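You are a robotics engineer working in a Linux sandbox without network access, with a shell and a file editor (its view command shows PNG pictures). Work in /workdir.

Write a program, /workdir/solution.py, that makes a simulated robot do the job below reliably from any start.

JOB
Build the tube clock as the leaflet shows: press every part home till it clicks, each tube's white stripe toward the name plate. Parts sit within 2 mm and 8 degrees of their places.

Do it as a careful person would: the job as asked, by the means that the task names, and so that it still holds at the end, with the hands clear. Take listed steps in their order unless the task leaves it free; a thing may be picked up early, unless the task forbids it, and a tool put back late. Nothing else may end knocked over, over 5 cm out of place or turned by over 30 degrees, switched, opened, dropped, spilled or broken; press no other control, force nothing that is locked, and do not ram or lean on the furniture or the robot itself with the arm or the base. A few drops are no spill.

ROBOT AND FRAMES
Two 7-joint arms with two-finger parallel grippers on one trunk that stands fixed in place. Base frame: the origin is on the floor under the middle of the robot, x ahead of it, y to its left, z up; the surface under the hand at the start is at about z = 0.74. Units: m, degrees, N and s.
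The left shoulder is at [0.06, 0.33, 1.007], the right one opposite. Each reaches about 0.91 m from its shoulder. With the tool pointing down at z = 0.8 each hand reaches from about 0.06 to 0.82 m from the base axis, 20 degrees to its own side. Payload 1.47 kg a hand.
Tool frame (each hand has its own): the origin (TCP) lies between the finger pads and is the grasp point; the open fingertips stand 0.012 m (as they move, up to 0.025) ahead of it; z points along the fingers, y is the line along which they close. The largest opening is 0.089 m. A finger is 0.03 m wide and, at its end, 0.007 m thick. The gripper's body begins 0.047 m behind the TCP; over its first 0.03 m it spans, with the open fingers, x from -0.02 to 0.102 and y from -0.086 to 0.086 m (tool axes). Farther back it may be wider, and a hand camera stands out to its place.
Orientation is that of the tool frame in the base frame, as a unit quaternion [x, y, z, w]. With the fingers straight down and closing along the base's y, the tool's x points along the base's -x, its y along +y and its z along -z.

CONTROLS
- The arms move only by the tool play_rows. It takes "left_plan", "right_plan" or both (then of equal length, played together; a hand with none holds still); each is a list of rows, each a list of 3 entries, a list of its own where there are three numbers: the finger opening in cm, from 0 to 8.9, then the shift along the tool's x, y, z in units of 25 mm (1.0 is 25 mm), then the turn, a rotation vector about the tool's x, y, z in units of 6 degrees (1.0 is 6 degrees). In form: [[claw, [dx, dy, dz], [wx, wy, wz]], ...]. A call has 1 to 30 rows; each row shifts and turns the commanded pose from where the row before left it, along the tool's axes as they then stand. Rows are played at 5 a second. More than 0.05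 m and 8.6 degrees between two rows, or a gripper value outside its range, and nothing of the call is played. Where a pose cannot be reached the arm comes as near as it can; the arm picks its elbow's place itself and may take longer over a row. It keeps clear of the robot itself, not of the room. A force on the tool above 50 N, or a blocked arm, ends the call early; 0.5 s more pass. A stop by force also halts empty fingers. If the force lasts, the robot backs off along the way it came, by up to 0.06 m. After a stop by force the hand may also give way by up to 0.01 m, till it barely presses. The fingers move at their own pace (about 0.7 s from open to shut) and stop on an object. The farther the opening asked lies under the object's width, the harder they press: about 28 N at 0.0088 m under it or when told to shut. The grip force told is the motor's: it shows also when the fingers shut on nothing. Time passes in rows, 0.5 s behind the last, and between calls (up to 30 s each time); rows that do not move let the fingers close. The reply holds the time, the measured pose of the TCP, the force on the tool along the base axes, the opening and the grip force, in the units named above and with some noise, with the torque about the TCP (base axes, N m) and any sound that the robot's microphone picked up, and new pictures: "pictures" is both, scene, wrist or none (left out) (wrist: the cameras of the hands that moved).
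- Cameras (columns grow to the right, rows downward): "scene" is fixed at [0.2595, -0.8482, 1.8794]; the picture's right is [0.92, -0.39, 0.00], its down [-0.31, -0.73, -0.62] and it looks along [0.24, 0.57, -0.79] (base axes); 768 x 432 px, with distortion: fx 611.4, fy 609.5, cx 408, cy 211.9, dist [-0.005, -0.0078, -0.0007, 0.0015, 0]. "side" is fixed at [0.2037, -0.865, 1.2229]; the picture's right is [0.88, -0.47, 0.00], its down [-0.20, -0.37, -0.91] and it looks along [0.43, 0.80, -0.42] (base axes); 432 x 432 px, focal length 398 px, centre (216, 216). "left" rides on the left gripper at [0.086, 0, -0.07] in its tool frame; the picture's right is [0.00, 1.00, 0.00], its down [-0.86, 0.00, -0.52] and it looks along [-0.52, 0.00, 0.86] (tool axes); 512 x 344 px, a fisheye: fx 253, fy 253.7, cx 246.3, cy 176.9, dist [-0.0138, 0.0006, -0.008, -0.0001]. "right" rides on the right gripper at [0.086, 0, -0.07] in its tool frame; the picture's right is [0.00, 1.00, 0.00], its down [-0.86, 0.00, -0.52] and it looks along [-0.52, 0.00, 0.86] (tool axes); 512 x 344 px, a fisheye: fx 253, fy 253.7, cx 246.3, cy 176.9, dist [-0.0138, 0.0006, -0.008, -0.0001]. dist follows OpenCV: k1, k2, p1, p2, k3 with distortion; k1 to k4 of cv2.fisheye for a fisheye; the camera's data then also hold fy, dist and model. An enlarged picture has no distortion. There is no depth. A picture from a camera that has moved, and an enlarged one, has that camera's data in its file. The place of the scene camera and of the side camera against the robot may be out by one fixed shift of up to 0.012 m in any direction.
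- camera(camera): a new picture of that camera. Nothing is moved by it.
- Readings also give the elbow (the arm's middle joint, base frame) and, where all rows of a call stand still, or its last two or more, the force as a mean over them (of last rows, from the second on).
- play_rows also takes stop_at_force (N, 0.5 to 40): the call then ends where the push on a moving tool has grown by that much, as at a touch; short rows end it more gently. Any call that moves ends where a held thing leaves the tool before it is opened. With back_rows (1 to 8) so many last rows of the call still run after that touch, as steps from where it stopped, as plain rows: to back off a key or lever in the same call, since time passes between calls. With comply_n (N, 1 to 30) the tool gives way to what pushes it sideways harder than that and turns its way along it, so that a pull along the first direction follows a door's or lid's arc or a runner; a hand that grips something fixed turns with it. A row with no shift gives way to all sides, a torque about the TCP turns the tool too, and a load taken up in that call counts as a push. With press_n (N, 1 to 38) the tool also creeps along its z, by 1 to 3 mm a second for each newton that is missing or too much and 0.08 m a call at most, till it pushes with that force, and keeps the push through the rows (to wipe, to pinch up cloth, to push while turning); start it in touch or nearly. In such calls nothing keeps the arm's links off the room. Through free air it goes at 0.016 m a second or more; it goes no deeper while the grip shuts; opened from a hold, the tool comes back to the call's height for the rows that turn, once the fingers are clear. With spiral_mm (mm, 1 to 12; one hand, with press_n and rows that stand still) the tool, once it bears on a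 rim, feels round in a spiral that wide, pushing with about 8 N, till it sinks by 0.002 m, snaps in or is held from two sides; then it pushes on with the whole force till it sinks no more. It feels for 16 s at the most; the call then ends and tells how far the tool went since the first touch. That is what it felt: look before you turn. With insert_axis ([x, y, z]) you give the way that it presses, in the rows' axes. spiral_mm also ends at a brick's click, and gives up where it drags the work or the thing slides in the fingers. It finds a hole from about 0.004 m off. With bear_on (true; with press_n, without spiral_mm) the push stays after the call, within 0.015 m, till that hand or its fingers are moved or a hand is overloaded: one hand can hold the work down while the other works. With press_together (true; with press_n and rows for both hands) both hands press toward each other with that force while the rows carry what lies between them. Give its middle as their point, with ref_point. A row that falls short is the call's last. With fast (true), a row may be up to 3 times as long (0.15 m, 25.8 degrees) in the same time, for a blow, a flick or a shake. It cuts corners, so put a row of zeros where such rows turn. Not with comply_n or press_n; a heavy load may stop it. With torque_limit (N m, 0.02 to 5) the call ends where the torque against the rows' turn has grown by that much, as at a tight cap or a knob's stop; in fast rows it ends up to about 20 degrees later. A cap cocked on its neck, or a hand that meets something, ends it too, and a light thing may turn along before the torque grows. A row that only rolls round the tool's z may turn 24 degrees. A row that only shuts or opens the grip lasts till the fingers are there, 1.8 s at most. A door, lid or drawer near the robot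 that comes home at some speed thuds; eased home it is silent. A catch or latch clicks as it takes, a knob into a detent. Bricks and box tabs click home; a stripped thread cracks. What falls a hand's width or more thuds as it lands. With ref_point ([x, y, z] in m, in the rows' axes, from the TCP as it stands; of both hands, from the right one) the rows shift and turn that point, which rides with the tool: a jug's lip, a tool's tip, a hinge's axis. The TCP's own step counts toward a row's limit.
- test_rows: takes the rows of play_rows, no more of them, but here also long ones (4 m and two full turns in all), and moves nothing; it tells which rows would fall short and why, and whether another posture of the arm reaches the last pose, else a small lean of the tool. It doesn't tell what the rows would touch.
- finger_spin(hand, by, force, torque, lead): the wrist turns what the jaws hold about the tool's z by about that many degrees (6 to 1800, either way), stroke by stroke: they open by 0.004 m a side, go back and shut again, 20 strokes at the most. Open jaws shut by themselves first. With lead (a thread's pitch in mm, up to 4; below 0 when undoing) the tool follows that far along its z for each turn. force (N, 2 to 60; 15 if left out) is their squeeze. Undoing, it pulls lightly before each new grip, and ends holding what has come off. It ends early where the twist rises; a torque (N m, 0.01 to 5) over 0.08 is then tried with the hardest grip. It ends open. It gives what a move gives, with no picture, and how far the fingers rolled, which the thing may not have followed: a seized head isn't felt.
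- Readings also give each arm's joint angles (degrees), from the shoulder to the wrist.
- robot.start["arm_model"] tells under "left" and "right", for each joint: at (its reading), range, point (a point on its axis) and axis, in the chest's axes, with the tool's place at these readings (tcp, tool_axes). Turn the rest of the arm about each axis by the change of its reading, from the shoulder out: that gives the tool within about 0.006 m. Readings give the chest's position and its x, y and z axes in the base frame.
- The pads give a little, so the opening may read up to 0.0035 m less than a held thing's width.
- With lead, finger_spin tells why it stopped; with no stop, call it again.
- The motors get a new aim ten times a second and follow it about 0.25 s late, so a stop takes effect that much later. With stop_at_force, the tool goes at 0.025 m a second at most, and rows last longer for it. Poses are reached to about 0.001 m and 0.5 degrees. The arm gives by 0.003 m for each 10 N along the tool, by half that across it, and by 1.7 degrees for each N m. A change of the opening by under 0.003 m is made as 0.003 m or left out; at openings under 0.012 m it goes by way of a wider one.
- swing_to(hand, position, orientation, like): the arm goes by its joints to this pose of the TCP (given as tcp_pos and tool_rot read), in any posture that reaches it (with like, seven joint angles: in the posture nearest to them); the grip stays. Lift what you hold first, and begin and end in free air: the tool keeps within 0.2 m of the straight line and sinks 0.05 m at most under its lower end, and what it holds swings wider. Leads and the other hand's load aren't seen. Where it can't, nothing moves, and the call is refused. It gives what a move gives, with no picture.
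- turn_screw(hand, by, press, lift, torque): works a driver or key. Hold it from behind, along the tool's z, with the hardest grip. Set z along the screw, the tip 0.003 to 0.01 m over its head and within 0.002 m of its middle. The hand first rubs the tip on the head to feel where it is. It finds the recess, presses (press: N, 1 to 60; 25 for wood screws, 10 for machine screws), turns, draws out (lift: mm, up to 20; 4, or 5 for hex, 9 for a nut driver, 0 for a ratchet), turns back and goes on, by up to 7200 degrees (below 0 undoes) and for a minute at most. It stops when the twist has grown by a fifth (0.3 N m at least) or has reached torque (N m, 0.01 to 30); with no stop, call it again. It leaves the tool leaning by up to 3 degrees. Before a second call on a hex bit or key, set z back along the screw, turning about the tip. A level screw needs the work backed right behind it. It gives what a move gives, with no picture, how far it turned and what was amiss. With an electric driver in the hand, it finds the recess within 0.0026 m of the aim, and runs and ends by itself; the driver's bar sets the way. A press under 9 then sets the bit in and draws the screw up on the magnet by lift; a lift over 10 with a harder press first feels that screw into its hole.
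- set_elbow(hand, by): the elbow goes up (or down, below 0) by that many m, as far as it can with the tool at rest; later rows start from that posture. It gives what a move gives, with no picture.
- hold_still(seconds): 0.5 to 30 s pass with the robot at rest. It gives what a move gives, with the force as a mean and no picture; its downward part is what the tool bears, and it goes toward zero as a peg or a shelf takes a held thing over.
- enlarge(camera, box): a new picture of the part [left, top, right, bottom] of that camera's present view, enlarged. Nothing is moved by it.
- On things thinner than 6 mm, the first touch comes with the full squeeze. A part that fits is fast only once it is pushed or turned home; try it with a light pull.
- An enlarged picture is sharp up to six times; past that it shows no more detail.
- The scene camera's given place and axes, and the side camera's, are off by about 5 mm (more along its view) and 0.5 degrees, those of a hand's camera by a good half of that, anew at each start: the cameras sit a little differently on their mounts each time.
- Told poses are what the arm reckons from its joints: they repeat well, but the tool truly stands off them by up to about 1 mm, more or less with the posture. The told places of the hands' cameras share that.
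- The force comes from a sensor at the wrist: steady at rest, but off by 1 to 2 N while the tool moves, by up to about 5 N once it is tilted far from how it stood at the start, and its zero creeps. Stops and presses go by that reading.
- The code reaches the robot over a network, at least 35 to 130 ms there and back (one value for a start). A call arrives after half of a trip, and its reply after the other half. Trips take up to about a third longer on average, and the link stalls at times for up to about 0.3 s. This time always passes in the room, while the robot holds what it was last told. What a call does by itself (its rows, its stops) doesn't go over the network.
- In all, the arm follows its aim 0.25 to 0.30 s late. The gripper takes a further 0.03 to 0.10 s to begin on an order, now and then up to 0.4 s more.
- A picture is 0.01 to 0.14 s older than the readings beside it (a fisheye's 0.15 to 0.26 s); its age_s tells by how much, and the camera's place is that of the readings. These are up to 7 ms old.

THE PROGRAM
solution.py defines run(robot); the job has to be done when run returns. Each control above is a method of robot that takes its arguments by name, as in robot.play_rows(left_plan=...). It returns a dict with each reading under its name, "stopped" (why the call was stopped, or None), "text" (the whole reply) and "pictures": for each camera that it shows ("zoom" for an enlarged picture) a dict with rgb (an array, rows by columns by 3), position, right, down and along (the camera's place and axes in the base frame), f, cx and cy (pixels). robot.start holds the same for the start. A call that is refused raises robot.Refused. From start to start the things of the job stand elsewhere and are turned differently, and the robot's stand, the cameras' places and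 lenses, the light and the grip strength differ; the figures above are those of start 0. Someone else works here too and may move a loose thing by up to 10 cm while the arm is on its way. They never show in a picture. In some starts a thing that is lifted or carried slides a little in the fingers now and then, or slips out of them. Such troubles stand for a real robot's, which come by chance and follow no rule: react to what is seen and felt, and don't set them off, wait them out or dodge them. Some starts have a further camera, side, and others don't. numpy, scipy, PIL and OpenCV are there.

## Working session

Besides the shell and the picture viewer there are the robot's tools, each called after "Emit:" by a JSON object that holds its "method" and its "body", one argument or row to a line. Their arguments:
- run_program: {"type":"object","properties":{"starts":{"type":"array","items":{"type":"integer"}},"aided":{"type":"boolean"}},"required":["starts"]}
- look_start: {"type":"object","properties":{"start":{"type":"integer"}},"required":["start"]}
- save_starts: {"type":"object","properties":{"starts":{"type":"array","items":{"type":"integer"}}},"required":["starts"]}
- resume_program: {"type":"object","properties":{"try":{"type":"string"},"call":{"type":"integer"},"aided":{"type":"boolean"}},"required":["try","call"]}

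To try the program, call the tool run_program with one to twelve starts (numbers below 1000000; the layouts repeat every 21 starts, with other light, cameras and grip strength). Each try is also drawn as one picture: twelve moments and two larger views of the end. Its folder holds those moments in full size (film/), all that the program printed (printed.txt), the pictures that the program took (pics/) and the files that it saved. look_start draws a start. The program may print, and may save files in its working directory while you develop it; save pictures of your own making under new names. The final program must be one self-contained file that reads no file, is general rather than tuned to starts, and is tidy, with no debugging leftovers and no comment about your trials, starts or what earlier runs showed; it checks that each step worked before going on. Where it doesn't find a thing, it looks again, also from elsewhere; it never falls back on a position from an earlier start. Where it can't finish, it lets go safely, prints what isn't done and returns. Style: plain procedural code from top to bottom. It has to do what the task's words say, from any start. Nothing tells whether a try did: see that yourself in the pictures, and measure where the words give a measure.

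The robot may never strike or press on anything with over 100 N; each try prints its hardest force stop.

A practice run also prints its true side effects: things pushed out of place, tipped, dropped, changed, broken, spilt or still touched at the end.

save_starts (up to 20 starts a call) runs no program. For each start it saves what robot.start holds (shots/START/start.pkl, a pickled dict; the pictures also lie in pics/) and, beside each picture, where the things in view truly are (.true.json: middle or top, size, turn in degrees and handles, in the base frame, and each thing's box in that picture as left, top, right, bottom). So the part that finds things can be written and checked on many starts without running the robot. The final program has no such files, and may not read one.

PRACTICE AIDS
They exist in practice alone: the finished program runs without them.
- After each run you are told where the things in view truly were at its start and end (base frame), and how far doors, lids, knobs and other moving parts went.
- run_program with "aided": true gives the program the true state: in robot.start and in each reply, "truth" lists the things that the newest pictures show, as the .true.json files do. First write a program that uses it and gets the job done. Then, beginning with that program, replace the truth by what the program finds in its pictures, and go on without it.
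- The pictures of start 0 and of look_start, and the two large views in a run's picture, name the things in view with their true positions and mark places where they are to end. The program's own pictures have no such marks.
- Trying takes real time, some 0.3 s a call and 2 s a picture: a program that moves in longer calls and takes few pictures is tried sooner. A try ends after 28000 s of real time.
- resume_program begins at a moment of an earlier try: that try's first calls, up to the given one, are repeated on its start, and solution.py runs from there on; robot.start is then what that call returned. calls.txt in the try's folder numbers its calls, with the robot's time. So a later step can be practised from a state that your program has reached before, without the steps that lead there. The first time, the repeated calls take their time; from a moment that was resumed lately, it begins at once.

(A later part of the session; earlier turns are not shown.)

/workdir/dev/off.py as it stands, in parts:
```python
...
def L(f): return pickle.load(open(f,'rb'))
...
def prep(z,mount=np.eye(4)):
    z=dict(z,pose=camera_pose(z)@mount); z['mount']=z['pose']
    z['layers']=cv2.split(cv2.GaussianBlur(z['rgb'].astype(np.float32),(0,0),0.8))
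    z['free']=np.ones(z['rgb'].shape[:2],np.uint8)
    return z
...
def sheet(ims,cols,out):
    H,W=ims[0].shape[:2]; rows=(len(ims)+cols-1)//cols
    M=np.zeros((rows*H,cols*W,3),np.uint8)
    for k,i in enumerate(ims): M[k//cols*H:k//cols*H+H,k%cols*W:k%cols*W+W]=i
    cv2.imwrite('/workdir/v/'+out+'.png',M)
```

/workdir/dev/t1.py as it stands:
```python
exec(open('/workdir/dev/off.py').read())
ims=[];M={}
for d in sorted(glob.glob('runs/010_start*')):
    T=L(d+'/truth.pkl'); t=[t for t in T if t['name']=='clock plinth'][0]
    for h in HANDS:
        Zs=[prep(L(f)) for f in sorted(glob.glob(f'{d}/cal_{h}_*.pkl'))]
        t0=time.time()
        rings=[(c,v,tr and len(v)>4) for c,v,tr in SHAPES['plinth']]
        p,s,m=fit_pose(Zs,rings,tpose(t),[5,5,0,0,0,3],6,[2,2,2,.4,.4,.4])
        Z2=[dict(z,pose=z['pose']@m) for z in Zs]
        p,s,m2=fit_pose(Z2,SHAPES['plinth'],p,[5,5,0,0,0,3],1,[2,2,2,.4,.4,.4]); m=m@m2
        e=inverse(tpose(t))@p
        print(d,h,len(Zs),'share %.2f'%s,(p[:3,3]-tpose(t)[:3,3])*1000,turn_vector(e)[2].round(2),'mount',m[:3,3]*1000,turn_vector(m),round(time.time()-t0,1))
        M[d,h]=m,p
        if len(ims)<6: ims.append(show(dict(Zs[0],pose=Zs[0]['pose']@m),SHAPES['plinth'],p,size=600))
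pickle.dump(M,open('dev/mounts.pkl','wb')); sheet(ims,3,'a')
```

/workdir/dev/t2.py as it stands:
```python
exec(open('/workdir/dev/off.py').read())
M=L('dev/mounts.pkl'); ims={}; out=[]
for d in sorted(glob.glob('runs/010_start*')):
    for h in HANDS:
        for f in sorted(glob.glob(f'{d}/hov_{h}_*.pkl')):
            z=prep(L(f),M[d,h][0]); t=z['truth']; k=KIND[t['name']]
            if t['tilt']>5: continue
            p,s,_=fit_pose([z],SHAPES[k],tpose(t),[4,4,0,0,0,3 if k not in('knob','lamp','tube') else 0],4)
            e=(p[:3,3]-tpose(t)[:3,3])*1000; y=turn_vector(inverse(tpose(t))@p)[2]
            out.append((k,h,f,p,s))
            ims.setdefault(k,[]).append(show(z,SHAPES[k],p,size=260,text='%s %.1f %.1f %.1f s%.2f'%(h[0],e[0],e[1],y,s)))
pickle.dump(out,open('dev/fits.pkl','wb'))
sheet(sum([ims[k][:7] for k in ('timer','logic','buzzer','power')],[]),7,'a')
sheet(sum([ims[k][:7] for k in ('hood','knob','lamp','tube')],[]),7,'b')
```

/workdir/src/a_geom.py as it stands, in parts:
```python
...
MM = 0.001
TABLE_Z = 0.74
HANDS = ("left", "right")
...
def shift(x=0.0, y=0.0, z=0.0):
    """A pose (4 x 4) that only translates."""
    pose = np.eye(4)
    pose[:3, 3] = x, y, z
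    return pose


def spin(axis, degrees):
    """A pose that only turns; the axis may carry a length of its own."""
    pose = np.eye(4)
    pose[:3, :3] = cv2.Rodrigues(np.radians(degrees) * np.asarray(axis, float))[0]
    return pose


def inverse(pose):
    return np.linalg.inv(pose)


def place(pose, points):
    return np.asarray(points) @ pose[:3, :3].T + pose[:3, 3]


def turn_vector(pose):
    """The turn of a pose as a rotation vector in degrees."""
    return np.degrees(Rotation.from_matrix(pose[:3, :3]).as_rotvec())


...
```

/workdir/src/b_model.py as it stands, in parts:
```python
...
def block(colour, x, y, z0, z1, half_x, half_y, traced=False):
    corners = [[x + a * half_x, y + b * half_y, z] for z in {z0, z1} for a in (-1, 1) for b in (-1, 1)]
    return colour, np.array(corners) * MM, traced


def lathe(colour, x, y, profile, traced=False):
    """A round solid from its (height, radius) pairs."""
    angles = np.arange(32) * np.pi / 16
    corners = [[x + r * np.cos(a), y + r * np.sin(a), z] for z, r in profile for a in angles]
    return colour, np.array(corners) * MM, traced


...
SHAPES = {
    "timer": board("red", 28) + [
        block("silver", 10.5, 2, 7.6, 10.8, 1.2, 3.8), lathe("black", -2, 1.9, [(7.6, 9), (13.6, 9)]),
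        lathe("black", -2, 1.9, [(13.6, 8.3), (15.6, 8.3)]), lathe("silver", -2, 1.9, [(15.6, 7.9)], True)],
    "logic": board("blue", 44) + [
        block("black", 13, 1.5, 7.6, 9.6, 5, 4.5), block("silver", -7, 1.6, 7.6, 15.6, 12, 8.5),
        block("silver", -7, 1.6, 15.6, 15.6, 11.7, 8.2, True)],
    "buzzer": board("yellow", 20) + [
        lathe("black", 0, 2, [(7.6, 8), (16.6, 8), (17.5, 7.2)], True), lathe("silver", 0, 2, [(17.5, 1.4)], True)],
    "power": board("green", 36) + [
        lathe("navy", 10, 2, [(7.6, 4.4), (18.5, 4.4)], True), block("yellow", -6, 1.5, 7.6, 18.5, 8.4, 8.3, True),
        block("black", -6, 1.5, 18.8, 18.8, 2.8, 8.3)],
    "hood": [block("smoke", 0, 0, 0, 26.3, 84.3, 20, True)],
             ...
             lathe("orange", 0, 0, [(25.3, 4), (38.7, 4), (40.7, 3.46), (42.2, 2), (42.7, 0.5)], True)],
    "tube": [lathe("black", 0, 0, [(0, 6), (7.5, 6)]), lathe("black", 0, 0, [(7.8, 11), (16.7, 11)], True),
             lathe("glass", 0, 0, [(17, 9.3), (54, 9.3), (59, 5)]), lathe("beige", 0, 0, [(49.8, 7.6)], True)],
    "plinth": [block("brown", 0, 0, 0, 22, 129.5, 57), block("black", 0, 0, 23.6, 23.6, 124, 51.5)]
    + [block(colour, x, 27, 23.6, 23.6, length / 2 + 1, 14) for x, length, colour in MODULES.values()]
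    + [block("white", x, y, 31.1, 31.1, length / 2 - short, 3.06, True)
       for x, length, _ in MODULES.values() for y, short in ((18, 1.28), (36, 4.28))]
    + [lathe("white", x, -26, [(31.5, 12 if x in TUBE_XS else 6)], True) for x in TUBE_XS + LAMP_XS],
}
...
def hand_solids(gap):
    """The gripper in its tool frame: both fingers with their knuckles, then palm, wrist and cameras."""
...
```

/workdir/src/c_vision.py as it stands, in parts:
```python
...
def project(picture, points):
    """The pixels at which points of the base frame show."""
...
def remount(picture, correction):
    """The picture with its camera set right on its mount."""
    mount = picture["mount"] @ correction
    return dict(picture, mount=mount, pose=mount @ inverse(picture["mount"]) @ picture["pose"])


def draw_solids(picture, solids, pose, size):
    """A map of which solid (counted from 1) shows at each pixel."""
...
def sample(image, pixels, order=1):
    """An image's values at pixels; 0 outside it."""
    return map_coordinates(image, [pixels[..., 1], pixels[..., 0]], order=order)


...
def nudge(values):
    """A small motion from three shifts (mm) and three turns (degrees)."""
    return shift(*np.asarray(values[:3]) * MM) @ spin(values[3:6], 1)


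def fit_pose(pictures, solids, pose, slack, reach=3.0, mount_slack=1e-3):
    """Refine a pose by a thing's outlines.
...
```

View /workdir/v/a.png

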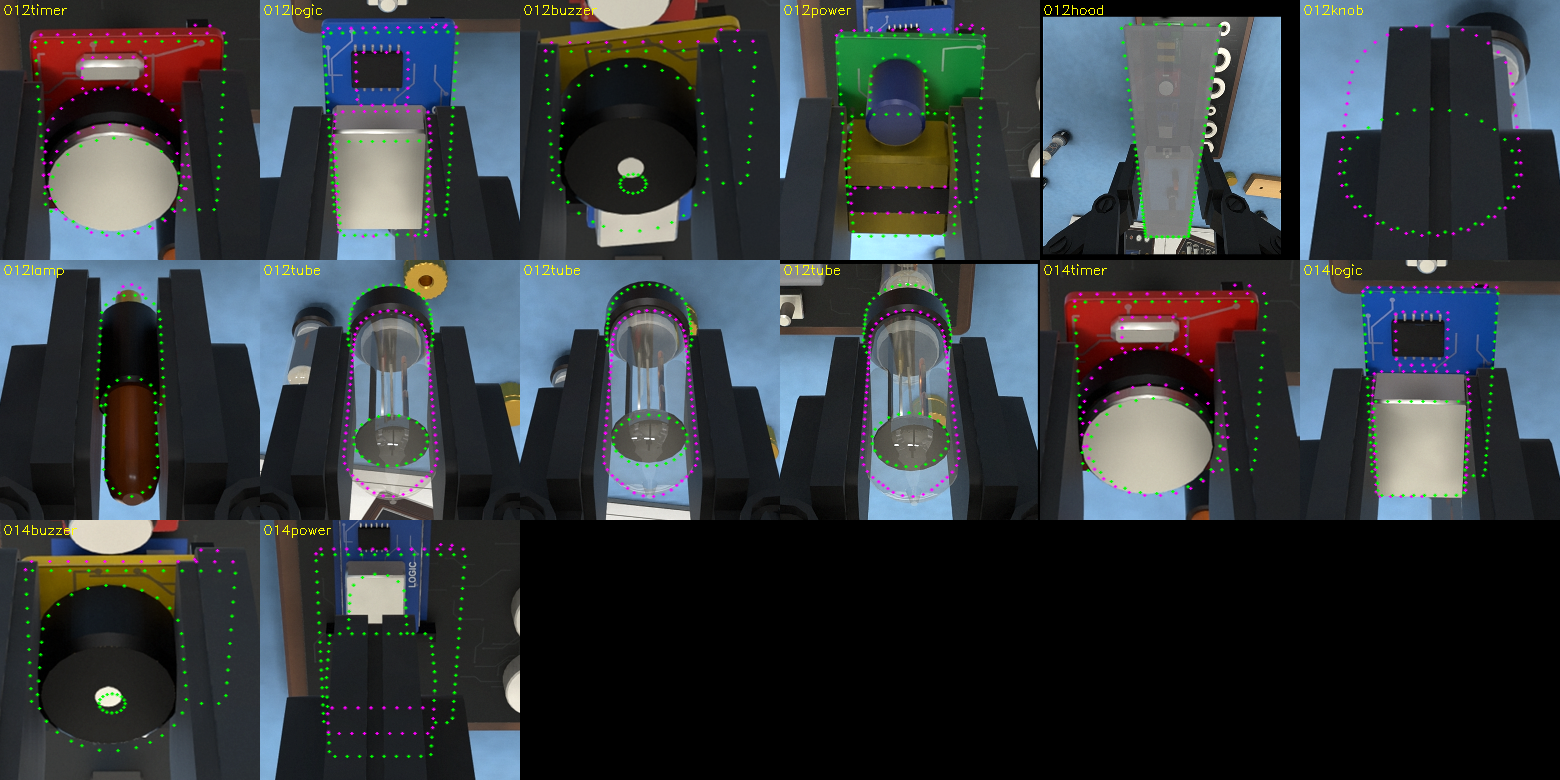

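```bash
cd /workdir; sed -i 's/31\.1, 31\.1/29.8, 29.8/; s/\[(31\.5, 12 if/[(30.2, 12 if/' src/b_model.py; python3 dev/t1.py | awk '{print}' | cut -c1-150 | sed 's/runs.010_//' ; python3 dev/t2.py; python3 dev/t3.py timer logic buzzer power hood knob lamp tube
```

```text
start22 left 3 share 0.77 [-0.43 -1.04  0.  ] -0.3 mount [ 0.13 -0.61  1.05] [0.37 0.3  0.22] 0.3
start22 right 3 share 0.84 [-1.28  0.63  0.  ] -0.46 mount [-0.77  0.67  2.81] [ 0.2  -0.2  -0.08] 0.3
start27 left 3 share 0.86 [-1.33  0.67  0.  ] 0.18 mount [-2.35 -1.05  6.7 ] [0.14 0.21 0.32] 0.3
start27 right 3 share 0.90 [-1.85 -1.21  0.  ] 0.32 mount [ 2.61 -0.2   4.12] [ 0.08 -0.04 -0.17] 0.3
start31 left 3 share 0.96 [-0.22  2.83 -0.  ] -0.75 mount [-0.94  0.22 -1.36] [0.03 0.08 0.18] 0.3
start31 right 3 share 0.82 [-1.08  1.28  0.  ] -0.2 mount [ 1.31 -1.97  3.07] [ 0.3  -0.16 -0.18] 0.3
start33 left 3 share 0.94 [-0.87 -1.26  0.  ] 0.42 mount [0.09 1.38 1.45] [ 0.04  0.05 -0.  ] 0.3
start33 right 3 share 0.67 [-1.05  1.07  0.  ] 0.31 mount [1.81 0.19 2.49] [ 0.22  0.01 -0.13] 0.3
start34 left 3 share 0.90 [-0.79  0.6   0.  ] -0.13 mount [-0.71 -0.25  1.34] [-0.19  0.04  0.05] 0.3
start34 right 3 share 0.80 [-2.11 -0.93 -0.  ] -0.05 mount [ 0.86 -0.19 -0.63] [ 0.24  0.03 -0.03] 0.3
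start35 left 3 share 0.84 [-0.69  0.4   0.  ] -0.57 mount [-1.41 -2.89  5.63] [-0.03 -0.16 -0.03] 0.3
start35 right 3 share 0.80 [2.13 1.33 0.  ] -0.34 mount [-2.79 -0.8   3.8 ] [0.14 0.12 0.28] 0.3
start36 left 3 share 0.66 [-0.39  0.33 -0.  ] 0.1 mount [-2.81  3.35 -5.16] [-0.06 -0.25  0.04] 0.3
start36 right 3 share 0.90 [-0.25  2.54 -0.  ] 0.14 mount [-1.38  1.07 -0.55] [-0.06  0.16  0.21] 0.3
start39 left 3 share 0.94 [0.45 0.63 0.  ] 0.26 mount [-0.81 -2.53  3.5 ] [-0.06  0.16  0.2 ] 0.3
start39 right 3 share 0.82 [ 0.75 -2.03 -0.  ] 0.59 mount [1.29 0.88 0.15] [ 0.2  -0.07 -0.11] 0.3
start40 left 3 share 0.68 [-0.32 -0.5   0.  ] -0.0 mount [ 0.71 -0.61  4.96] [-0.38  0.09  0.02] 0.3
start40 right 3 share 0.75 [ 2.05 -0.47  0.  ] 0.74 mount [ 3.2  -0.42  5.63] [-0.17  0.15 -0.12] 0.3
timer 9 med 0.051
   red xy [0. 0.] half [14.01 11.52] z [7.6 7.6]
   silver xy [-2.    1.79] half [7.9  7.89] z [15.58 15.58]
logic 9 med 0.045
   blue xy [-0.  0.] half [22.01 11.52] z [7.6 7.6]
   silver xy [-6.97  1.6 ] half [11.57  8.06] z [15.58 15.58]
buzzer 9 med 0.031
   yellow xy [0. 0.] half [10.02 11.52] z [7.6 7.6]
   black xy [-0.01  1.97] half [7.94 7.94] z [ 8.42 17.19]
   silver xy [-0.02  1.97] half [1.42 1.41] z [17.33 17.33]
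power 9 med 0.078
   green xy [0. 0.] half [18.03 11.59] z [7.6 7.6]
   navy xy [9.97 1.94] half [4.35 4.36] z [ 7.73 18.38]
   yellow xy [-6.05  1.44] half [8.29 8.17] z [ 7.44 18.21]
hood 9 med 0.065
   smoke xy [0. 0.] half [83.51 19.67] z [-0.98 27.2 ]
knob 16 med 0.023
   brass xy [-0. -0.] half [10.42 10.42] z [15. 15.]
lamp 16 med 0.052
   black xy [-0.  0.] half [5.37 5.4 ] z [ 6.61 25.48]
   orange xy [ 0.01 -0.02] half [4.01 4.03] z [25.51 42.51]
tube 11 med 0.067
   black xy [0. 0.] half [10.87 10.88] z [ 7.86 16.61]
   beige xy [-0.02 -0.01] half [7.53 7.59] z [49.49 49.49]
```

```bash
cd /workdir; cat > dev/t9.py <<'E'
exec(open('/workdir/dev/off.py').read())
def six(T): return np.r_[T[:3,3]*1000,turn_vector(T)]
def ld(f):
    z=L(f); z['layers']=cv2.split(cv2.GaussianBlur(z['rgb'].astype(np.float32),(0,0),0.8)); return z
def cal(pics,P,dz):
    S=[(c,v+[0,0,dz*MM*(c=='white')],t) for c,v,t in SHAPES['plinth']]
    rings=[(c,v,tr and len(v)>4) for c,v,tr in S]
    p,s_,m=fit_pose(pics,rings,P,[5,5,0,0,0,3],6,[2,2,3,.4,.4,.4])
    p,s_,m2=fit_pose([remount(z,m) for z in pics],S,p,[5,5,0,0,0,3],1,[2,2,3,.4,.4,.4]); return m@m2,s_
R={}; FIX={}
for d in sorted(glob.glob('runs/01[1245]_start*')):
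    P=ld(sorted(glob.glob(d+'/*_seat_*.pkl'))[0])['P']; cs=[ld(f) for f in sorted(glob.glob(d+'/*_cal.pkl'))]
    fx={}
    for h,pics in zip(HANDS,(cs[:3],cs[3:])):
        (mo,so),(mn,sn)=cal(pics,P,1.3),cal(pics,P,0); fx[h]=inverse(mo)@mn,pics[0]['rgb'].mean((0,1))
    hand={}
    for l in open(d+'/printed.txt'):
        w=l.split()
        if w and w[0]=='==': hand.setdefault(w[1],[]).append(w[2])
        elif w and w[0] in SHAPES: hand.setdefault(w[0],[]).append('left' if w[1]=='l' else 'right')
    for kind in hand:
      for f,h_ in zip(sorted(glob.glob(f'{d}/*_hov_{kind}.pkl')),hand[kind]):
        n=int(f.split('/')[-1][:3]); g=glob.glob(f'{d}/{n+1:03d}_*_{kind}.pkl')
        if not g: continue
        hv,h=remount(ld(f),fx[h_][0]),remount(ld(g[0]),fx[h_][0]); P0=h.get('P0',h['P']); rnd=kind in('knob','lamp','tube')
        b,s2,_=fit_pose([h],SHAPES[kind],P0,[3,3,0,0,0,0 if rnd else 1],1.5)
        e=six(inverse(P0)@b); 
        Ph,_,_=fit_pose([hv],SHAPES[kind],hv['P'],[3,3,0,0,0,0 if rnd else 1],1.5); dh=inverse(hv['P'])@Ph
        P1=P0@nudge([0,e[1],0,0,0,e[5]])@nudge(six(dh)*[1,0,0,0,0,0])
        h2=dict(h,pose=Ph@inverse(P1)@h['pose']); h2['mount']=h2['pose']
        a,s,_=fit_pose([hv,h2],SHAPES[kind],Ph,[3,0.01,3,0,0,0],1.5)
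        dr=np.sign((inverse(hv['P'])@hv['pose'])[0,3]); v=six(inverse(Ph)@a)
        if s2>0.3: R.setdefault(kind,[]).append([v[0]*dr,v[2],six(dh)[0]*dr,s]); FIX.setdefault(kind,[]).append((hv,h2,a,s))
for kind,r in R.items():
  r=np.array(r); print(kind,len(r),'median x,z,dxhover',np.median(r,0),'mad',np.median(abs(r-np.median(r,0)),0)*1.5)
for k in FIX:
  for t in FIX[k]:
    for z in t[:2]: z.pop('layers',0)
pickle.dump(FIX,open('dev/pairs.pkl','wb'))
E
python3 dev/t9.py
```

```text
timer 14 median x,z,dxhover [0.02 0.08 0.62 0.87] mad [0.32 0.6  0.06 0.11]
logic 14 median x,z,dxhover [-0.09 -0.32  0.53  0.85] mad [0.19 0.62 0.07 0.03]
buzzer 12 median x,z,dxhover [-0.05 -0.08  0.7   0.71] mad [0.34 0.62 0.01 0.12]
power 12 median x,z,dxhover [ 0.06 -0.44  0.51  0.75] mad [0.4  0.87 0.08 0.03]
hood 10 median x,z,dxhover [ 0.   -0.11 -0.    0.66] mad [0.03 0.1  0.02 0.05]
knob 8 median x,z,dxhover [-0.2  -0.48  0.79  0.83] mad [0.44 0.81 0.07 0.07]
lamp 16 median x,z,dxhover [0.11 0.26 0.66 0.93] mad [0.3  0.56 0.03 0.03]
tube 25 median x,z,dxhover [-0.43 -0.71  0.62  0.88] mad [0.27 0.6  0.11 0.06]
```

```bash
cd /workdir; python3 - <<'E'
exec(open('/workdir/dev/off.py').read())
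ims=[L(f'runs/010_start36/sv_{h}_{i}.pkl')['rgb'][...,::-1] for h in HANDS for i in range(4)]
z=L('runs/010_start36/sv_left_0.pkl'); print(z.keys())
sheet(ims,3,'a')
E
grep -n "sv_" -B12 -A6 runs/010_start36/solution.py | tail -50
```

```text
dict_keys(['position', 'right', 'down', 'along', 'f', 'cx', 'cy', 'fy', 'dist', 'model', 'age_s', 'rgb'])
116-    truth={}
117-    def keep(r):
118-        for t in r.get('truth',[]): truth[(t['name'],tuple(t['centre']))]=t
119-    keep(robot.start)
120-    park=lambda h,s: swing(robot,h,[0.28,0.5*s,1.03],radial(h,[0.28,0.5*s],0))
121-    park('right',-1)
122-    rng=np.random.default_rng(int(abs(S['left']['p'][0])*1e4))
123-    for h,s in (('left',1),('right',-1)):
124-        for k,(x,y) in enumerate(((0.45,0.45),(0.68,0.42),(0.66,0.12),(0.45,0.08))):
125-            R=turn([0,1,0],-(45 if x<0.5 else 35))@down(180)
126-            if swing(robot,h,[x,y*s,1.03],R) is None: continue
127-            r=robot.camera(camera=h); keep(r)
128:            pickle.dump(r['pictures'][h],open(f'sv_{h}_{k}.pkl','wb'))
129-            pickle.dump(robot.enlarge(camera=h,box=[96,10,396,250])['pictures']['zoom'],open(f'svz_{h}_{k}.pkl','wb'))
130-        C=np.array([t for t in truth.values() if t['name']=='clock plinth'][0]['centre'])
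131-        for k,roll in enumerate((60,180,300)):
132-            if swing(robot,h,C+[0,0,0.14],radial(h,C,0,roll)) is None: continue
133-            pickle.dump(robot.enlarge(camera=h,box=zbox(nominal(robot,h),C,130))['pictures']['zoom'],open(f'cal_{h}_{k}.pkl','wb'))
134-        mine=[t for t in truth.values() if t['centre'][1]*s>0 and t['name']!='clock plinth']
```

View /workdir/v/a.png

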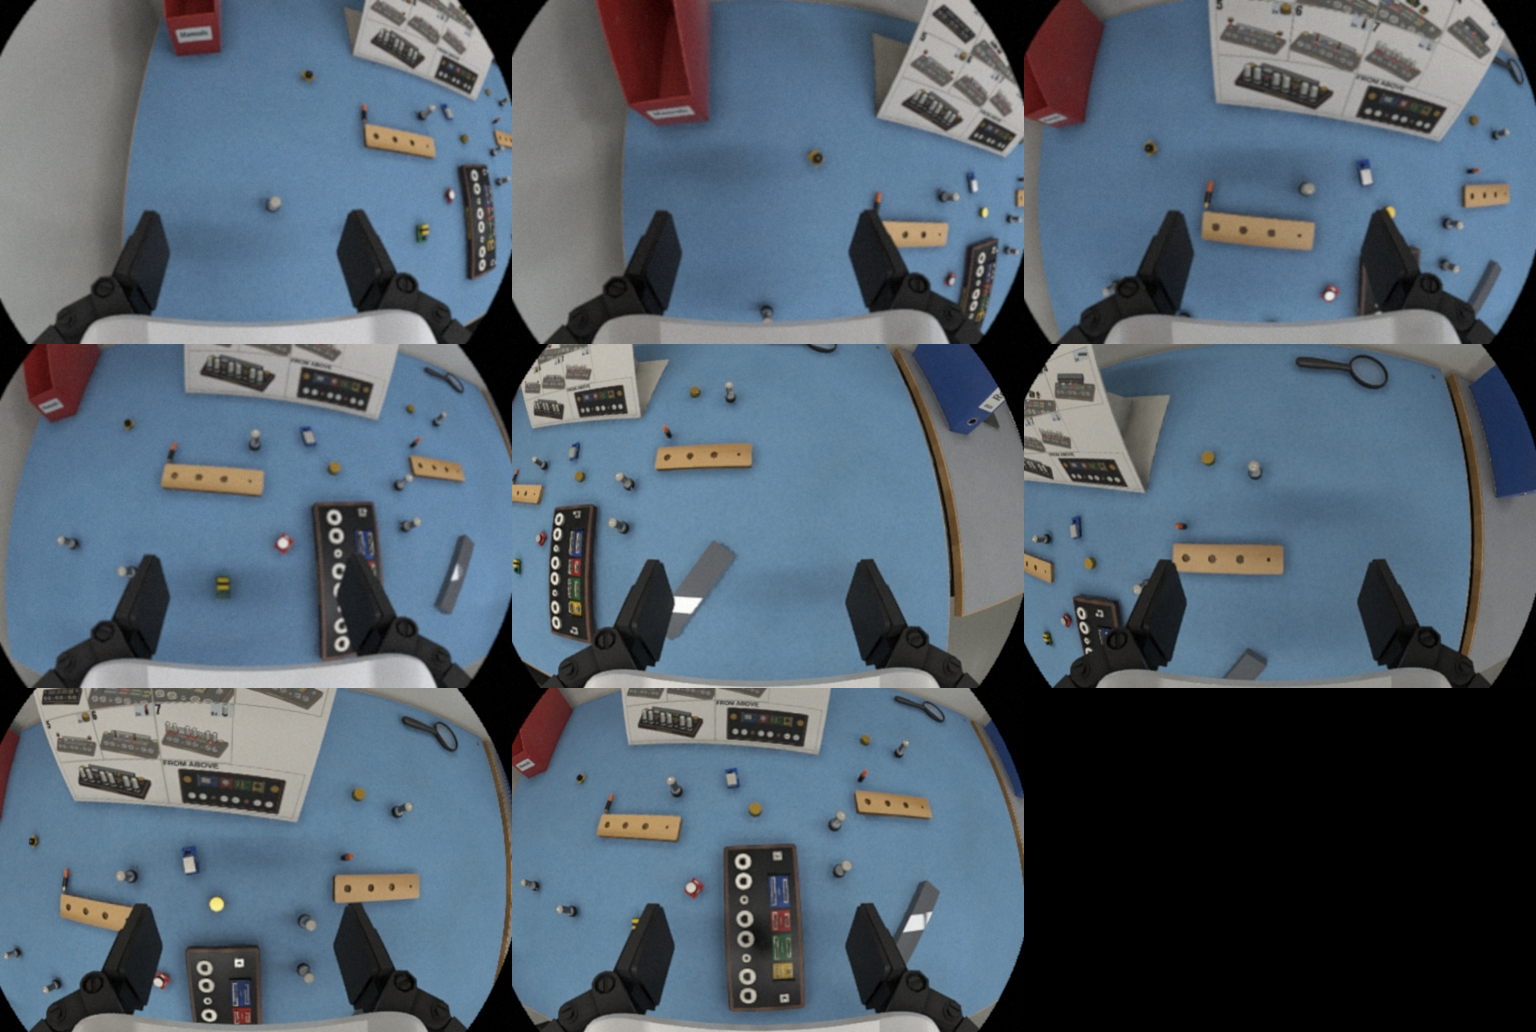

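```bash
cd /workdir; python3 - <<'E'
s=open('src/b_model.py').read()
s=s.replace('lathe("black", -2, 1.9, [(7.6, 9), (13.6, 9)])','lathe("black", -2, 1.8, [(7.6, 9), (13.6, 9)])').replace('lathe("black", -2, 1.9, [(13.6, 8.3), (15.6, 8.3)]), lathe("silver", -2, 1.9,','lathe("black", -2, 1.8, [(13.6, 8.3), (15.6, 8.3)]), lathe("silver", -2, 1.8,')
s=s.replace('15.6, 15.6, 11.7, 8.2, True','15.5, 15.5, 11.6, 8.1, True').replace('(16.6, 8), (17.5, 7.2)], True), lathe("silver", 0, 2, [(17.5, 1.4)]','(16.5, 8), (17.3, 7.2)], True), lathe("silver", 0, 2, [(17.3, 1.4)]')
s=s.replace('[(7.6, 4.4), (18.5, 4.4)], True), block("yellow", -6, 1.5, 7.6, 18.5, 8.4, 8.3, True)','[(7.6, 4.4), (18.3, 4.4)], True), block("yellow", -6, 1.5, 7.6, 18.1, 8.3, 8.2, True)').replace('18.8, 18.8, 2.8','18.5, 18.5, 2.8')
s=s.replace('[(7.8, 11), (16.7, 11)]','[(7.6, 10.9), (16.3, 10.9)]').replace('(49.8, 7.6)','(49, 7.6)')
open('src/b_model.py','w').write(s)
E
cat > dev/col.py <<'E'
exec(open('/workdir/dev/off.py').read())
M=L('dev/mounts.pkl'); F=L('dev/fits.pkl')
def table_colour(pics):
    rgb=np.concatenate([p['rgb'][::4,::4].reshape(-1,3) for p in pics]).astype(float)+1
    return np.median(rgb[rgb[:,2]>1.25*rgb[:,0]],0)
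def feat(rgb,tab):
    g=np.log(rgb/tab+0.1); return np.stack([g[...,0]-g[...,1],g[...,2]-g[...,1],g[...,1]],-1)
TAB={k:table_colour([L(f) for f in glob.glob(f'{k[0]}/sv_{k[1]}_*.pkl')]) for k in M}
if __name__=='__main__':
  print(np.array(list(TAB.values())).astype(int).T)
  D={}; rng=np.random.default_rng(0)
  items=[(k,f,p) for k,h,f,p,s in F if s>0.5]+[('plinth',f,M[k][1]) for k in M for f in glob.glob(f'{k[0]}/cal_{k[1]}_*.pkl')]
  for k,f,p in items:
    key=f.rsplit('/',1)[0],f.split('_')[-2]; z=prep(L(f),M[key][0])
    lab=draw_solids(z,SHAPES[k],p,z['free'].shape); sc=z['f']/np.linalg.norm(z['pose'][:3,3]-p[:3,3])/1000
    for res in (2,0.7):
      ft=feat(cv2.GaussianBlur(z['rgb'].astype(np.float32),(0,0),0.9*sc/res),TAB[key])
      for n,(c,_,_) in enumerate(SHAPES[k],1):
        m=cv2.erode((lab==n).astype(np.uint8),np.ones((3,3)),iterations=max(1,int(sc*0.5)))>0
        v=ft[m]
        if len(v): D.setdefault((c,k),[]).append(v[rng.integers(0,len(v),max(1,int(min(150,len(v)/sc**2/3))))])
  for key in M:
    for f in glob.glob(f'{key[0]}/sv_{key[1]}_*.pkl'):
      rgb=L(f)['rgb'].astype(np.float32); ft=feat(rgb,TAB[key])
      m=cv2.erode((np.hypot(*cv2.GaussianBlur(ft,(0,0),1.5)[...,:2].transpose(2,0,1))<0.15).astype(np.uint8)*(ft[...,2]>-1.1),np.ones((5,5)))>0
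      v=ft[m]; D.setdefault(('table',''),[]).append(v[rng.integers(0,len(v),300)])
      z=prep(L(f),M[key][0]); g=np.stack(np.meshgrid(np.arange(.4,.8,.002),np.arange(-.55,.55,.002),[0.755]),-1).reshape(-1,3); uv=project(z,g)
      m=cv2.erode(((ft[...,0]>0.55)&(ft[...,0]<1.1)&(ft[...,2]>-0.2)).astype(np.uint8),np.ones((7,7)))
      v=np.stack([sample(ft[...,i],uv) for i in range(3)],-1)[sample(m,uv,0)>0]
      if len(v): D.setdefault(('wood',''),[]).append(v[rng.integers(0,len(v),100)])
  D={k:np.concatenate(v) for k,v in D.items()}; pickle.dump(D,open('dev/col.pkl','wb'))
  for k,v in sorted(D.items()): print(k,len(v),np.median(v,0),(np.percentile(v,84,0)-np.percentile(v,16,0))/2)
E
python3 dev/col.py
```

```text
[[ 79  82  82  76  63  77  75  81  94  92  76  79  90  94  87  82  79  89]
 [103 110 107 102  79  95  98 107 125 126 104 104 120 125 116 114 107 116]
 [122 129 126 123  88 107 119 127 156 153 122 123 148 149 144 148 129 141]]
('beige', 'tube') 1678 [ 0.29 -0.27  0.11] [0.01 0.02 0.08]
('black', 'buzzer') 1404 [ 0.24 -0.18 -0.77] [0.06 0.14 0.32]
('black', 'lamp') 976 [ 0.01 -0.   -0.93] [0.12 0.06 0.23]
('black', 'logic') 522 [ 0.19 -0.06 -0.88] [0.08 0.14 0.29]
('black', 'plinth') 16200 [ 0.22 -0.16 -0.93] [0.04 0.03 0.32]
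('black', 'power') 488 [ 0.25 -0.25 -0.82] [0.05 0.19 0.31]
('black', 'timer') 206 [ 0.71 -0.15 -1.34] [0.29 0.05 0.36]
('black', 'tube') 690 [ 0.1  -0.05 -0.98] [0.11 0.06 0.22]
('blue', 'logic') 1924 [-0.06  0.27 -0.47] [0.18 0.11 0.22]
('blue', 'plinth') 16200 [-0.04  0.26 -0.7 ] [0.17 0.15 0.2 ]
('brass', 'knob') 3580 [ 0.47 -0.92  0.13] [0.02 0.04 0.28]
('brown', 'plinth') 16200 [ 0.42 -0.26 -0.48] [0.08 0.07 0.18]
('glass', 'tube') 3018 [ 0.14 -0.09 -0.21] [0.07 0.06 0.25]
('green', 'plinth') 16162 [-0.24 -0.53 -0.46] [0.25 0.13 0.18]
('green', 'power') 1552 [-0.37 -0.62 -0.34] [0.28 0.17 0.18]
('navy', 'power') 538 [ 0.13  0.03 -0.86] [0.08 0.18 0.28]
('orange', 'lamp') 1150 [ 0.83 -0.62 -0.44] [0.09 0.2  0.18]
('red', 'plinth') 15700 [ 1.08 -0.24 -0.96] [0.28 0.03 0.29]
('red', 'timer') 1362 [ 0.91 -0.2  -0.53] [0.3  0.04 0.38]
('shade', 'knob') 960 [ 0.16 -0.38 -0.44] [0.09 0.14 0.13]
('silver', 'buzzer') 18 [ 0.28 -0.21  0.37] [0.01 0.02 0.34]
('silver', 'logic') 2480 [ 0.28 -0.23  0.59] [0.02 0.03 0.3 ]
('silver', 'timer') 1208 [ 0.28 -0.23  0.69] [0.01 0.03 0.31]
('smoke', 'hood') 2400 [ 0.23 -0.14 -0.17] [0.02 0.02 0.08]
('table', '') 21600 [-0.   0.   0.1] [0.02 0.01 0.09]
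('white', 'plinth') 144420 [ 0.29 -0.25  0.12] [0.02 0.03 0.53]
('yellow', 'buzzer') 900 [ 0.42 -0.76  0.11] [0.04 0.33 0.23]
('yellow', 'plinth') 12938 [ 0.44 -0.89 -0.08] [0.03 0.33 0.21]
('yellow', 'power') 1424 [ 0.41 -1.27  0.06] [0.06 0.27 0.28]
```

```bash
cd /workdir; cat > src/d_find.py <<'E'
# ---------------------------------------------------------------- finding things

# Red over green, blue over green and brightness, as logarithms against the table: middle and spread.
COLOURS = {
    "table": ((0, 0, 0), (0.035, 0.03, 0.25)), "wood": ((0.5, -0.58, 0.2), (0.05, 0.07, 0.2)),
    "black": ((0.16, -0.1, -0.95), (0.12, 0.1, 0.33)), "brown": ((0.42, -0.26, -0.48), (0.1, 0.09, 0.22)),
    "red": ((1, -0.22, -0.7), (0.33, 0.08, 0.4)), "blue": ((-0.08, 0.27, -0.55), (0.18, 0.13, 0.25)),
    "yellow": ((0.42, -0.95, 0), (0.08, 0.38, 0.3)), "green": ((-0.3, -0.55, -0.42), (0.27, 0.16, 0.22)),
    "brass": ((0.46, -0.9, 0.1), (0.05, 0.14, 0.35)), "shade": ((0.25, -0.45, -0.45), (0.14, 0.2, 0.25)),
    "orange": ((0.8, -0.6, -0.4), (0.15, 0.22, 0.28)), "navy": ((0.13, 0.03, -0.86), (0.1, 0.18, 0.3)),
    "silver": ((0.27, -0.22, 0.45), (0.05, 0.05, 0.4)), "white": ((0.28, -0.24, 0.25), (0.05, 0.05, 0.5)),
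    "beige": ((0.28, -0.25, 0.1), (0.05, 0.05, 0.22)), "smoke": ((0.23, -0.14, -0.17), (0.04, 0.04, 0.15)),
    "glass": ((0.14, -0.09, -0.21), (0.09, 0.08, 0.3)),
}
LAYER = {colour: number for number, colour in enumerate(COLOURS)}

# The colours that give a thing away, each with the height (mm) at which it shows on an upright thing.
KEYS = {"timer": {"red": 8}, "logic": {"blue": 8, "silver": 15}, "buzzer": {"yellow": 8, "black": 16},
        "power": {"green": 8, "yellow": 17}, "hood": {"smoke": 26}, "knob": {"brass": 14},
        "lamp": {"orange": 34, "black": 16}, "tube": {"black": 12, "beige": 50}, "plinth": {"black": 24}}
ROUND = ("knob", "lamp", "tube")

CELL = 2 * MM
GRID = np.stack(np.meshgrid(np.arange(0.25, 1.05, CELL), np.arange(-0.75, 0.8, CELL), [TABLE_Z], indexing="ij"), -1)[:, :, 0]


def cell_of(points):
    """Row and column of points in the maps of the table."""
    cells = np.round((np.asarray(points)[..., :2] - GRID[0, 0, :2]) / CELL).astype(int)
    return tuple(np.moveaxis(cells.clip(0, np.array(GRID.shape[:2]) - 1), -1, 0))


def table_colour(picture):
    rgb = picture["rgb"].reshape(-1, 3).astype(float)
    return np.median(rgb[rgb[:, 2] > 1.25 * rgb[:, 0] + 2], 0)


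def weigh_colours(picture, table):
    """Add to a picture how strongly each pixel speaks for each colour."""
    logs = [np.log(layer / np.float32(level) + 0.1) for layer, level in zip(picture["layers"], table)]
    features = logs[0] - logs[1], logs[2] - logs[1], logs[1]
    density = np.stack([(1 + sum(((feature - m) / s) ** 2 for feature, m, s in zip(features, middle, spread)) / 6) ** -4
                        / float(np.prod(spread)) for middle, spread in COLOURS.values()])
    others = density[1:].mean(0) + 2
    evidence = np.log(density / (0.5 * density[0] + others)).clip(-1.5, 1.5)
    evidence[0] = np.log(density[0] / others).clip(-2, 0.7)
    picture["evidence"] = evidence * picture["free"]
    return picture


def table_map(pictures, colour, height):
    """How strongly the pictures speak for a colour at a height (mm) over each cell of the table."""
    total, weight = 0, 0.3
    for picture in pictures:
        if height not in picture.setdefault("cells", {}):
            picture["cells"][height] = project(picture, GRID + height * MM * Z).astype(np.float32)
        evidence, free = (cv2.remap(layer, picture["cells"][height], None, cv2.INTER_LINEAR)
                          for layer in (picture["evidence"][LAYER[colour]], picture["free"].astype(np.float32)))
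        nearness = (0.4 / np.linalg.norm(GRID - picture["pose"][:3, 3], axis=-1)) ** 2
        total, weight = total + nearness * evidence, weight + nearness * free
    return total / weight


def corners_of(solids, pose):
    return place(pose, np.concatenate([corners for _, corners, _ in solids]))


def middle_of(solids, pose):
    corners = corners_of(solids, np.eye(4))
    return place(pose, (corners.min(0) + corners.max(0)) / 2)


def resting(solids, turn, spot):
    """The pose of a thing that is turned so and rests on the table with its middle over the spot."""
    x, y, _ = spot - middle_of(solids, turn)
    return shift(x, y, TABLE_Z - corners_of(solids, turn)[:, 2].min() + turn[2, 3]) @ turn @ shift(*-turn[:3, :3].T @ turn[:3, 3] * 0)


def agreement(pictures, solids, pose, shifts):
    """For each shift of the pose, how well the thing's colours and the bare table round it match the pictures."""
    middle, total, weight = middle_of(solids, pose), 0, 1e-9
    layers = np.array([0] + [LAYER[colour] for colour, _, _ in solids])
    for picture in pictures:
        scale = picture["f"] / np.linalg.norm(middle - picture["pose"][:3, 3])
        rim = int(3 * MM * scale + 1.5)
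        pixels = project(picture, corners_of(solids, pose))
        corner, size = pixels.min(0).astype(int) - rim, np.ptp(pixels, axis=0).astype(int) + 2 * rim + 2
        labels = draw_solids(dict(picture, cx=picture["cx"] - corner[0], cy=picture["cy"] - corner[1]),
                             solids, pose, size[::-1])
        rows, columns = np.nonzero(cv2.dilate(labels, np.ones((2 * rim + 1,) * 2, np.uint8)))
        chosen = np.linspace(0, len(rows) - 1, min(len(rows), 250 + 50 * len(solids))).astype(int)
        rows, columns = rows[chosen], columns[chosen]
        moves = np.round(project(picture, middle + shifts) - project(picture, middle)).astype(int) + corner
        at = tuple((moves[:, k, None] + index).clip(0, limit - 1)
                   for k, index, limit in zip((1, 0), (rows, columns), picture["free"].shape))
        labels = labels[rows, columns]
        share = np.where(labels > 0, 1 / max(1, np.sum(labels > 0)), 0.5 / max(1, np.sum(labels == 0)))
        total = total + scale * picture["evidence"][(layers[labels],) + at] @ share
        weight = weight + scale * (0.8 * picture["free"][at] @ share + 0.3)
    return total / weight


def match(pictures, solids, turns, spot, radius):
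    """The best score and pose of a thing that rests near a spot in one of the given ways."""
    best = -np.inf, None
    for refine in False, True:
        steps = np.linspace(-radius, radius, 2 * int(min(radius / (1.5 * MM), 8)) + 1)
        shifts = np.stack(np.meshgrid(steps, steps, [0]), -1).reshape(-1, 3)
        for turn in turns:
            pose = resting(solids, turn, spot)
            scores = agreement(pictures, solids, pose, shifts)
            if scores.max() > best[0]:
                best = scores.max(), shift(*shifts[scores.argmax()]) @ pose
        spot, radius = middle_of(solids, best[1]), max(radius / 5, 2 * MM)
        turn = shift(*-best[1][:3, 3]) @ best[1]
        turns = [spin(Z, yaw) @ turn for yaw in (np.arange(-8, 9, 2) if len(turns) > 1 else [0])]
    return best


def ways_to_rest(kind, upright):
    """The turns in which a thing may be found: upright, or else fallen over."""
    if upright:
        tips = [np.eye(4)]
    elif kind in ROUND:
        tips = [spin(Y, tip) for tip in {"knob": (90, 180), "lamp": (90, 45), "tube": (88,)}[kind]]
    else:
        tips = [spin(X, tip) for tip in (180, 90, -90)]
    return [spin(Z, yaw) @ tip for tip in tips
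            for yaw in ([0] if kind in ROUND and abs(tip[2, 2]) > 0.99 else range(0, 360, 15))]


def candidates(pictures, kind, upright, allowed, count):
    """The places at which a kind's colours show best."""
    size = np.sort(np.ptp(corners_of(SHAPES[kind], np.eye(4)), axis=0)[:2])[0]
    blur = (0.25 if upright else 0.5) * size / CELL
    strength = sum(cv2.GaussianBlur(table_map(pictures, colour, height if upright else 8).clip(-1, 2), (0, 0), blur)
                   for colour, height in KEYS[kind].items())
    strength = np.where(allowed, strength - 0.7 * cv2.GaussianBlur(strength, (0, 0), 5 * blur), -np.inf)
    spots = []
    for _ in range(count):
        spots.append(GRID[np.unravel_index(strength.argmax(), strength.shape)])
        strength[np.linalg.norm(GRID - spots[-1], axis=-1) < max(size, 0.02)] = -np.inf
    return spots


def best_views(pictures, spot):
    """The four nearest pictures that show a spot."""
    seeing = [picture for picture in pictures if sample(picture["free"], project(picture, spot[None]), 0)[0]]
    return sorted(seeing, key=lambda picture: np.linalg.norm(picture["pose"][:3, 3] - spot))[:4]


def search(pictures, kind, upright, allowed, count):
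    """The likeliest poses of things of a kind, each with its score, the best first."""
    radius = {"plinth": 0.07, "hood": 0.06}.get(kind, 0.009 if upright else 0.02)
    found = [match(best_views(pictures, spot), SHAPES[kind], ways_to_rest(kind, upright), spot, radius)
             for spot in candidates(pictures, kind, upright, allowed, count) if best_views(pictures, spot)]
    return sorted(found, key=lambda entry: -entry[0])
E
python3 - <<'E'
s=open('/workdir/src/d_find.py').read()
s=s.replace(' + turn[2, 3]) @ turn @ shift(*-turn[:3, :3].T @ turn[:3, 3] * 0)',') @ turn')
open('/workdir/src/d_find.py','w').write(s)
E
cat > dev/s1.py <<'E'
exec(open('/workdir/dev/off.py').read()); exec(open('/workdir/src/d_find.py').read())
MOUNT=np.eye(4); MOUNT[:3,:3]=np.array([[0,1,0],[-0.857,0,-0.515],[-0.515,0,0.857]]).T; MOUNT[:3,3]=0.086,0,-0.07
def views(d):
    out=[]
    for f in sorted(glob.glob(d+'/sv_*.pkl')):
        z=prep(L(f)); tool=z['pose']@inverse(MOUNT)
        free=draw_solids(z,hand_solids(0.0887)[:7],tool,z['free'].shape)==0
        free&=z['rgb'].max(-1)>3; 
        z['free']=cv2.erode(free.astype(np.uint8),np.ones((7,7),np.uint8),borderValue=0)
        out.append(weigh_colours(z,table_colour(z)))
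    return out
if __name__=='__main__':
  V=views('runs/010_start36'); z=V[3]; print([table_colour(v) for v in V])
  ims=[z['rgb'][...,::-1]*(0.4+0.6*z['free'][...,None])]+[np.dstack([(z['evidence'][LAYER[c]]+2)*72]*3) for c in ('table','wood','black','brass','orange','smoke','beige','blue')]
  sheet([i.astype(np.uint8) for i in ims],3,'a')
E
python3 dev/s1.py
```

```text
[array([ 93., 124., 154.]), array([ 84., 112., 140.]), array([ 84., 112., 140.]), array([ 91., 122., 152.]), array([100., 133., 158.]), array([ 86., 115., 138.]), array([ 93., 124., 148.]), array([ 96., 127., 152.])]
```

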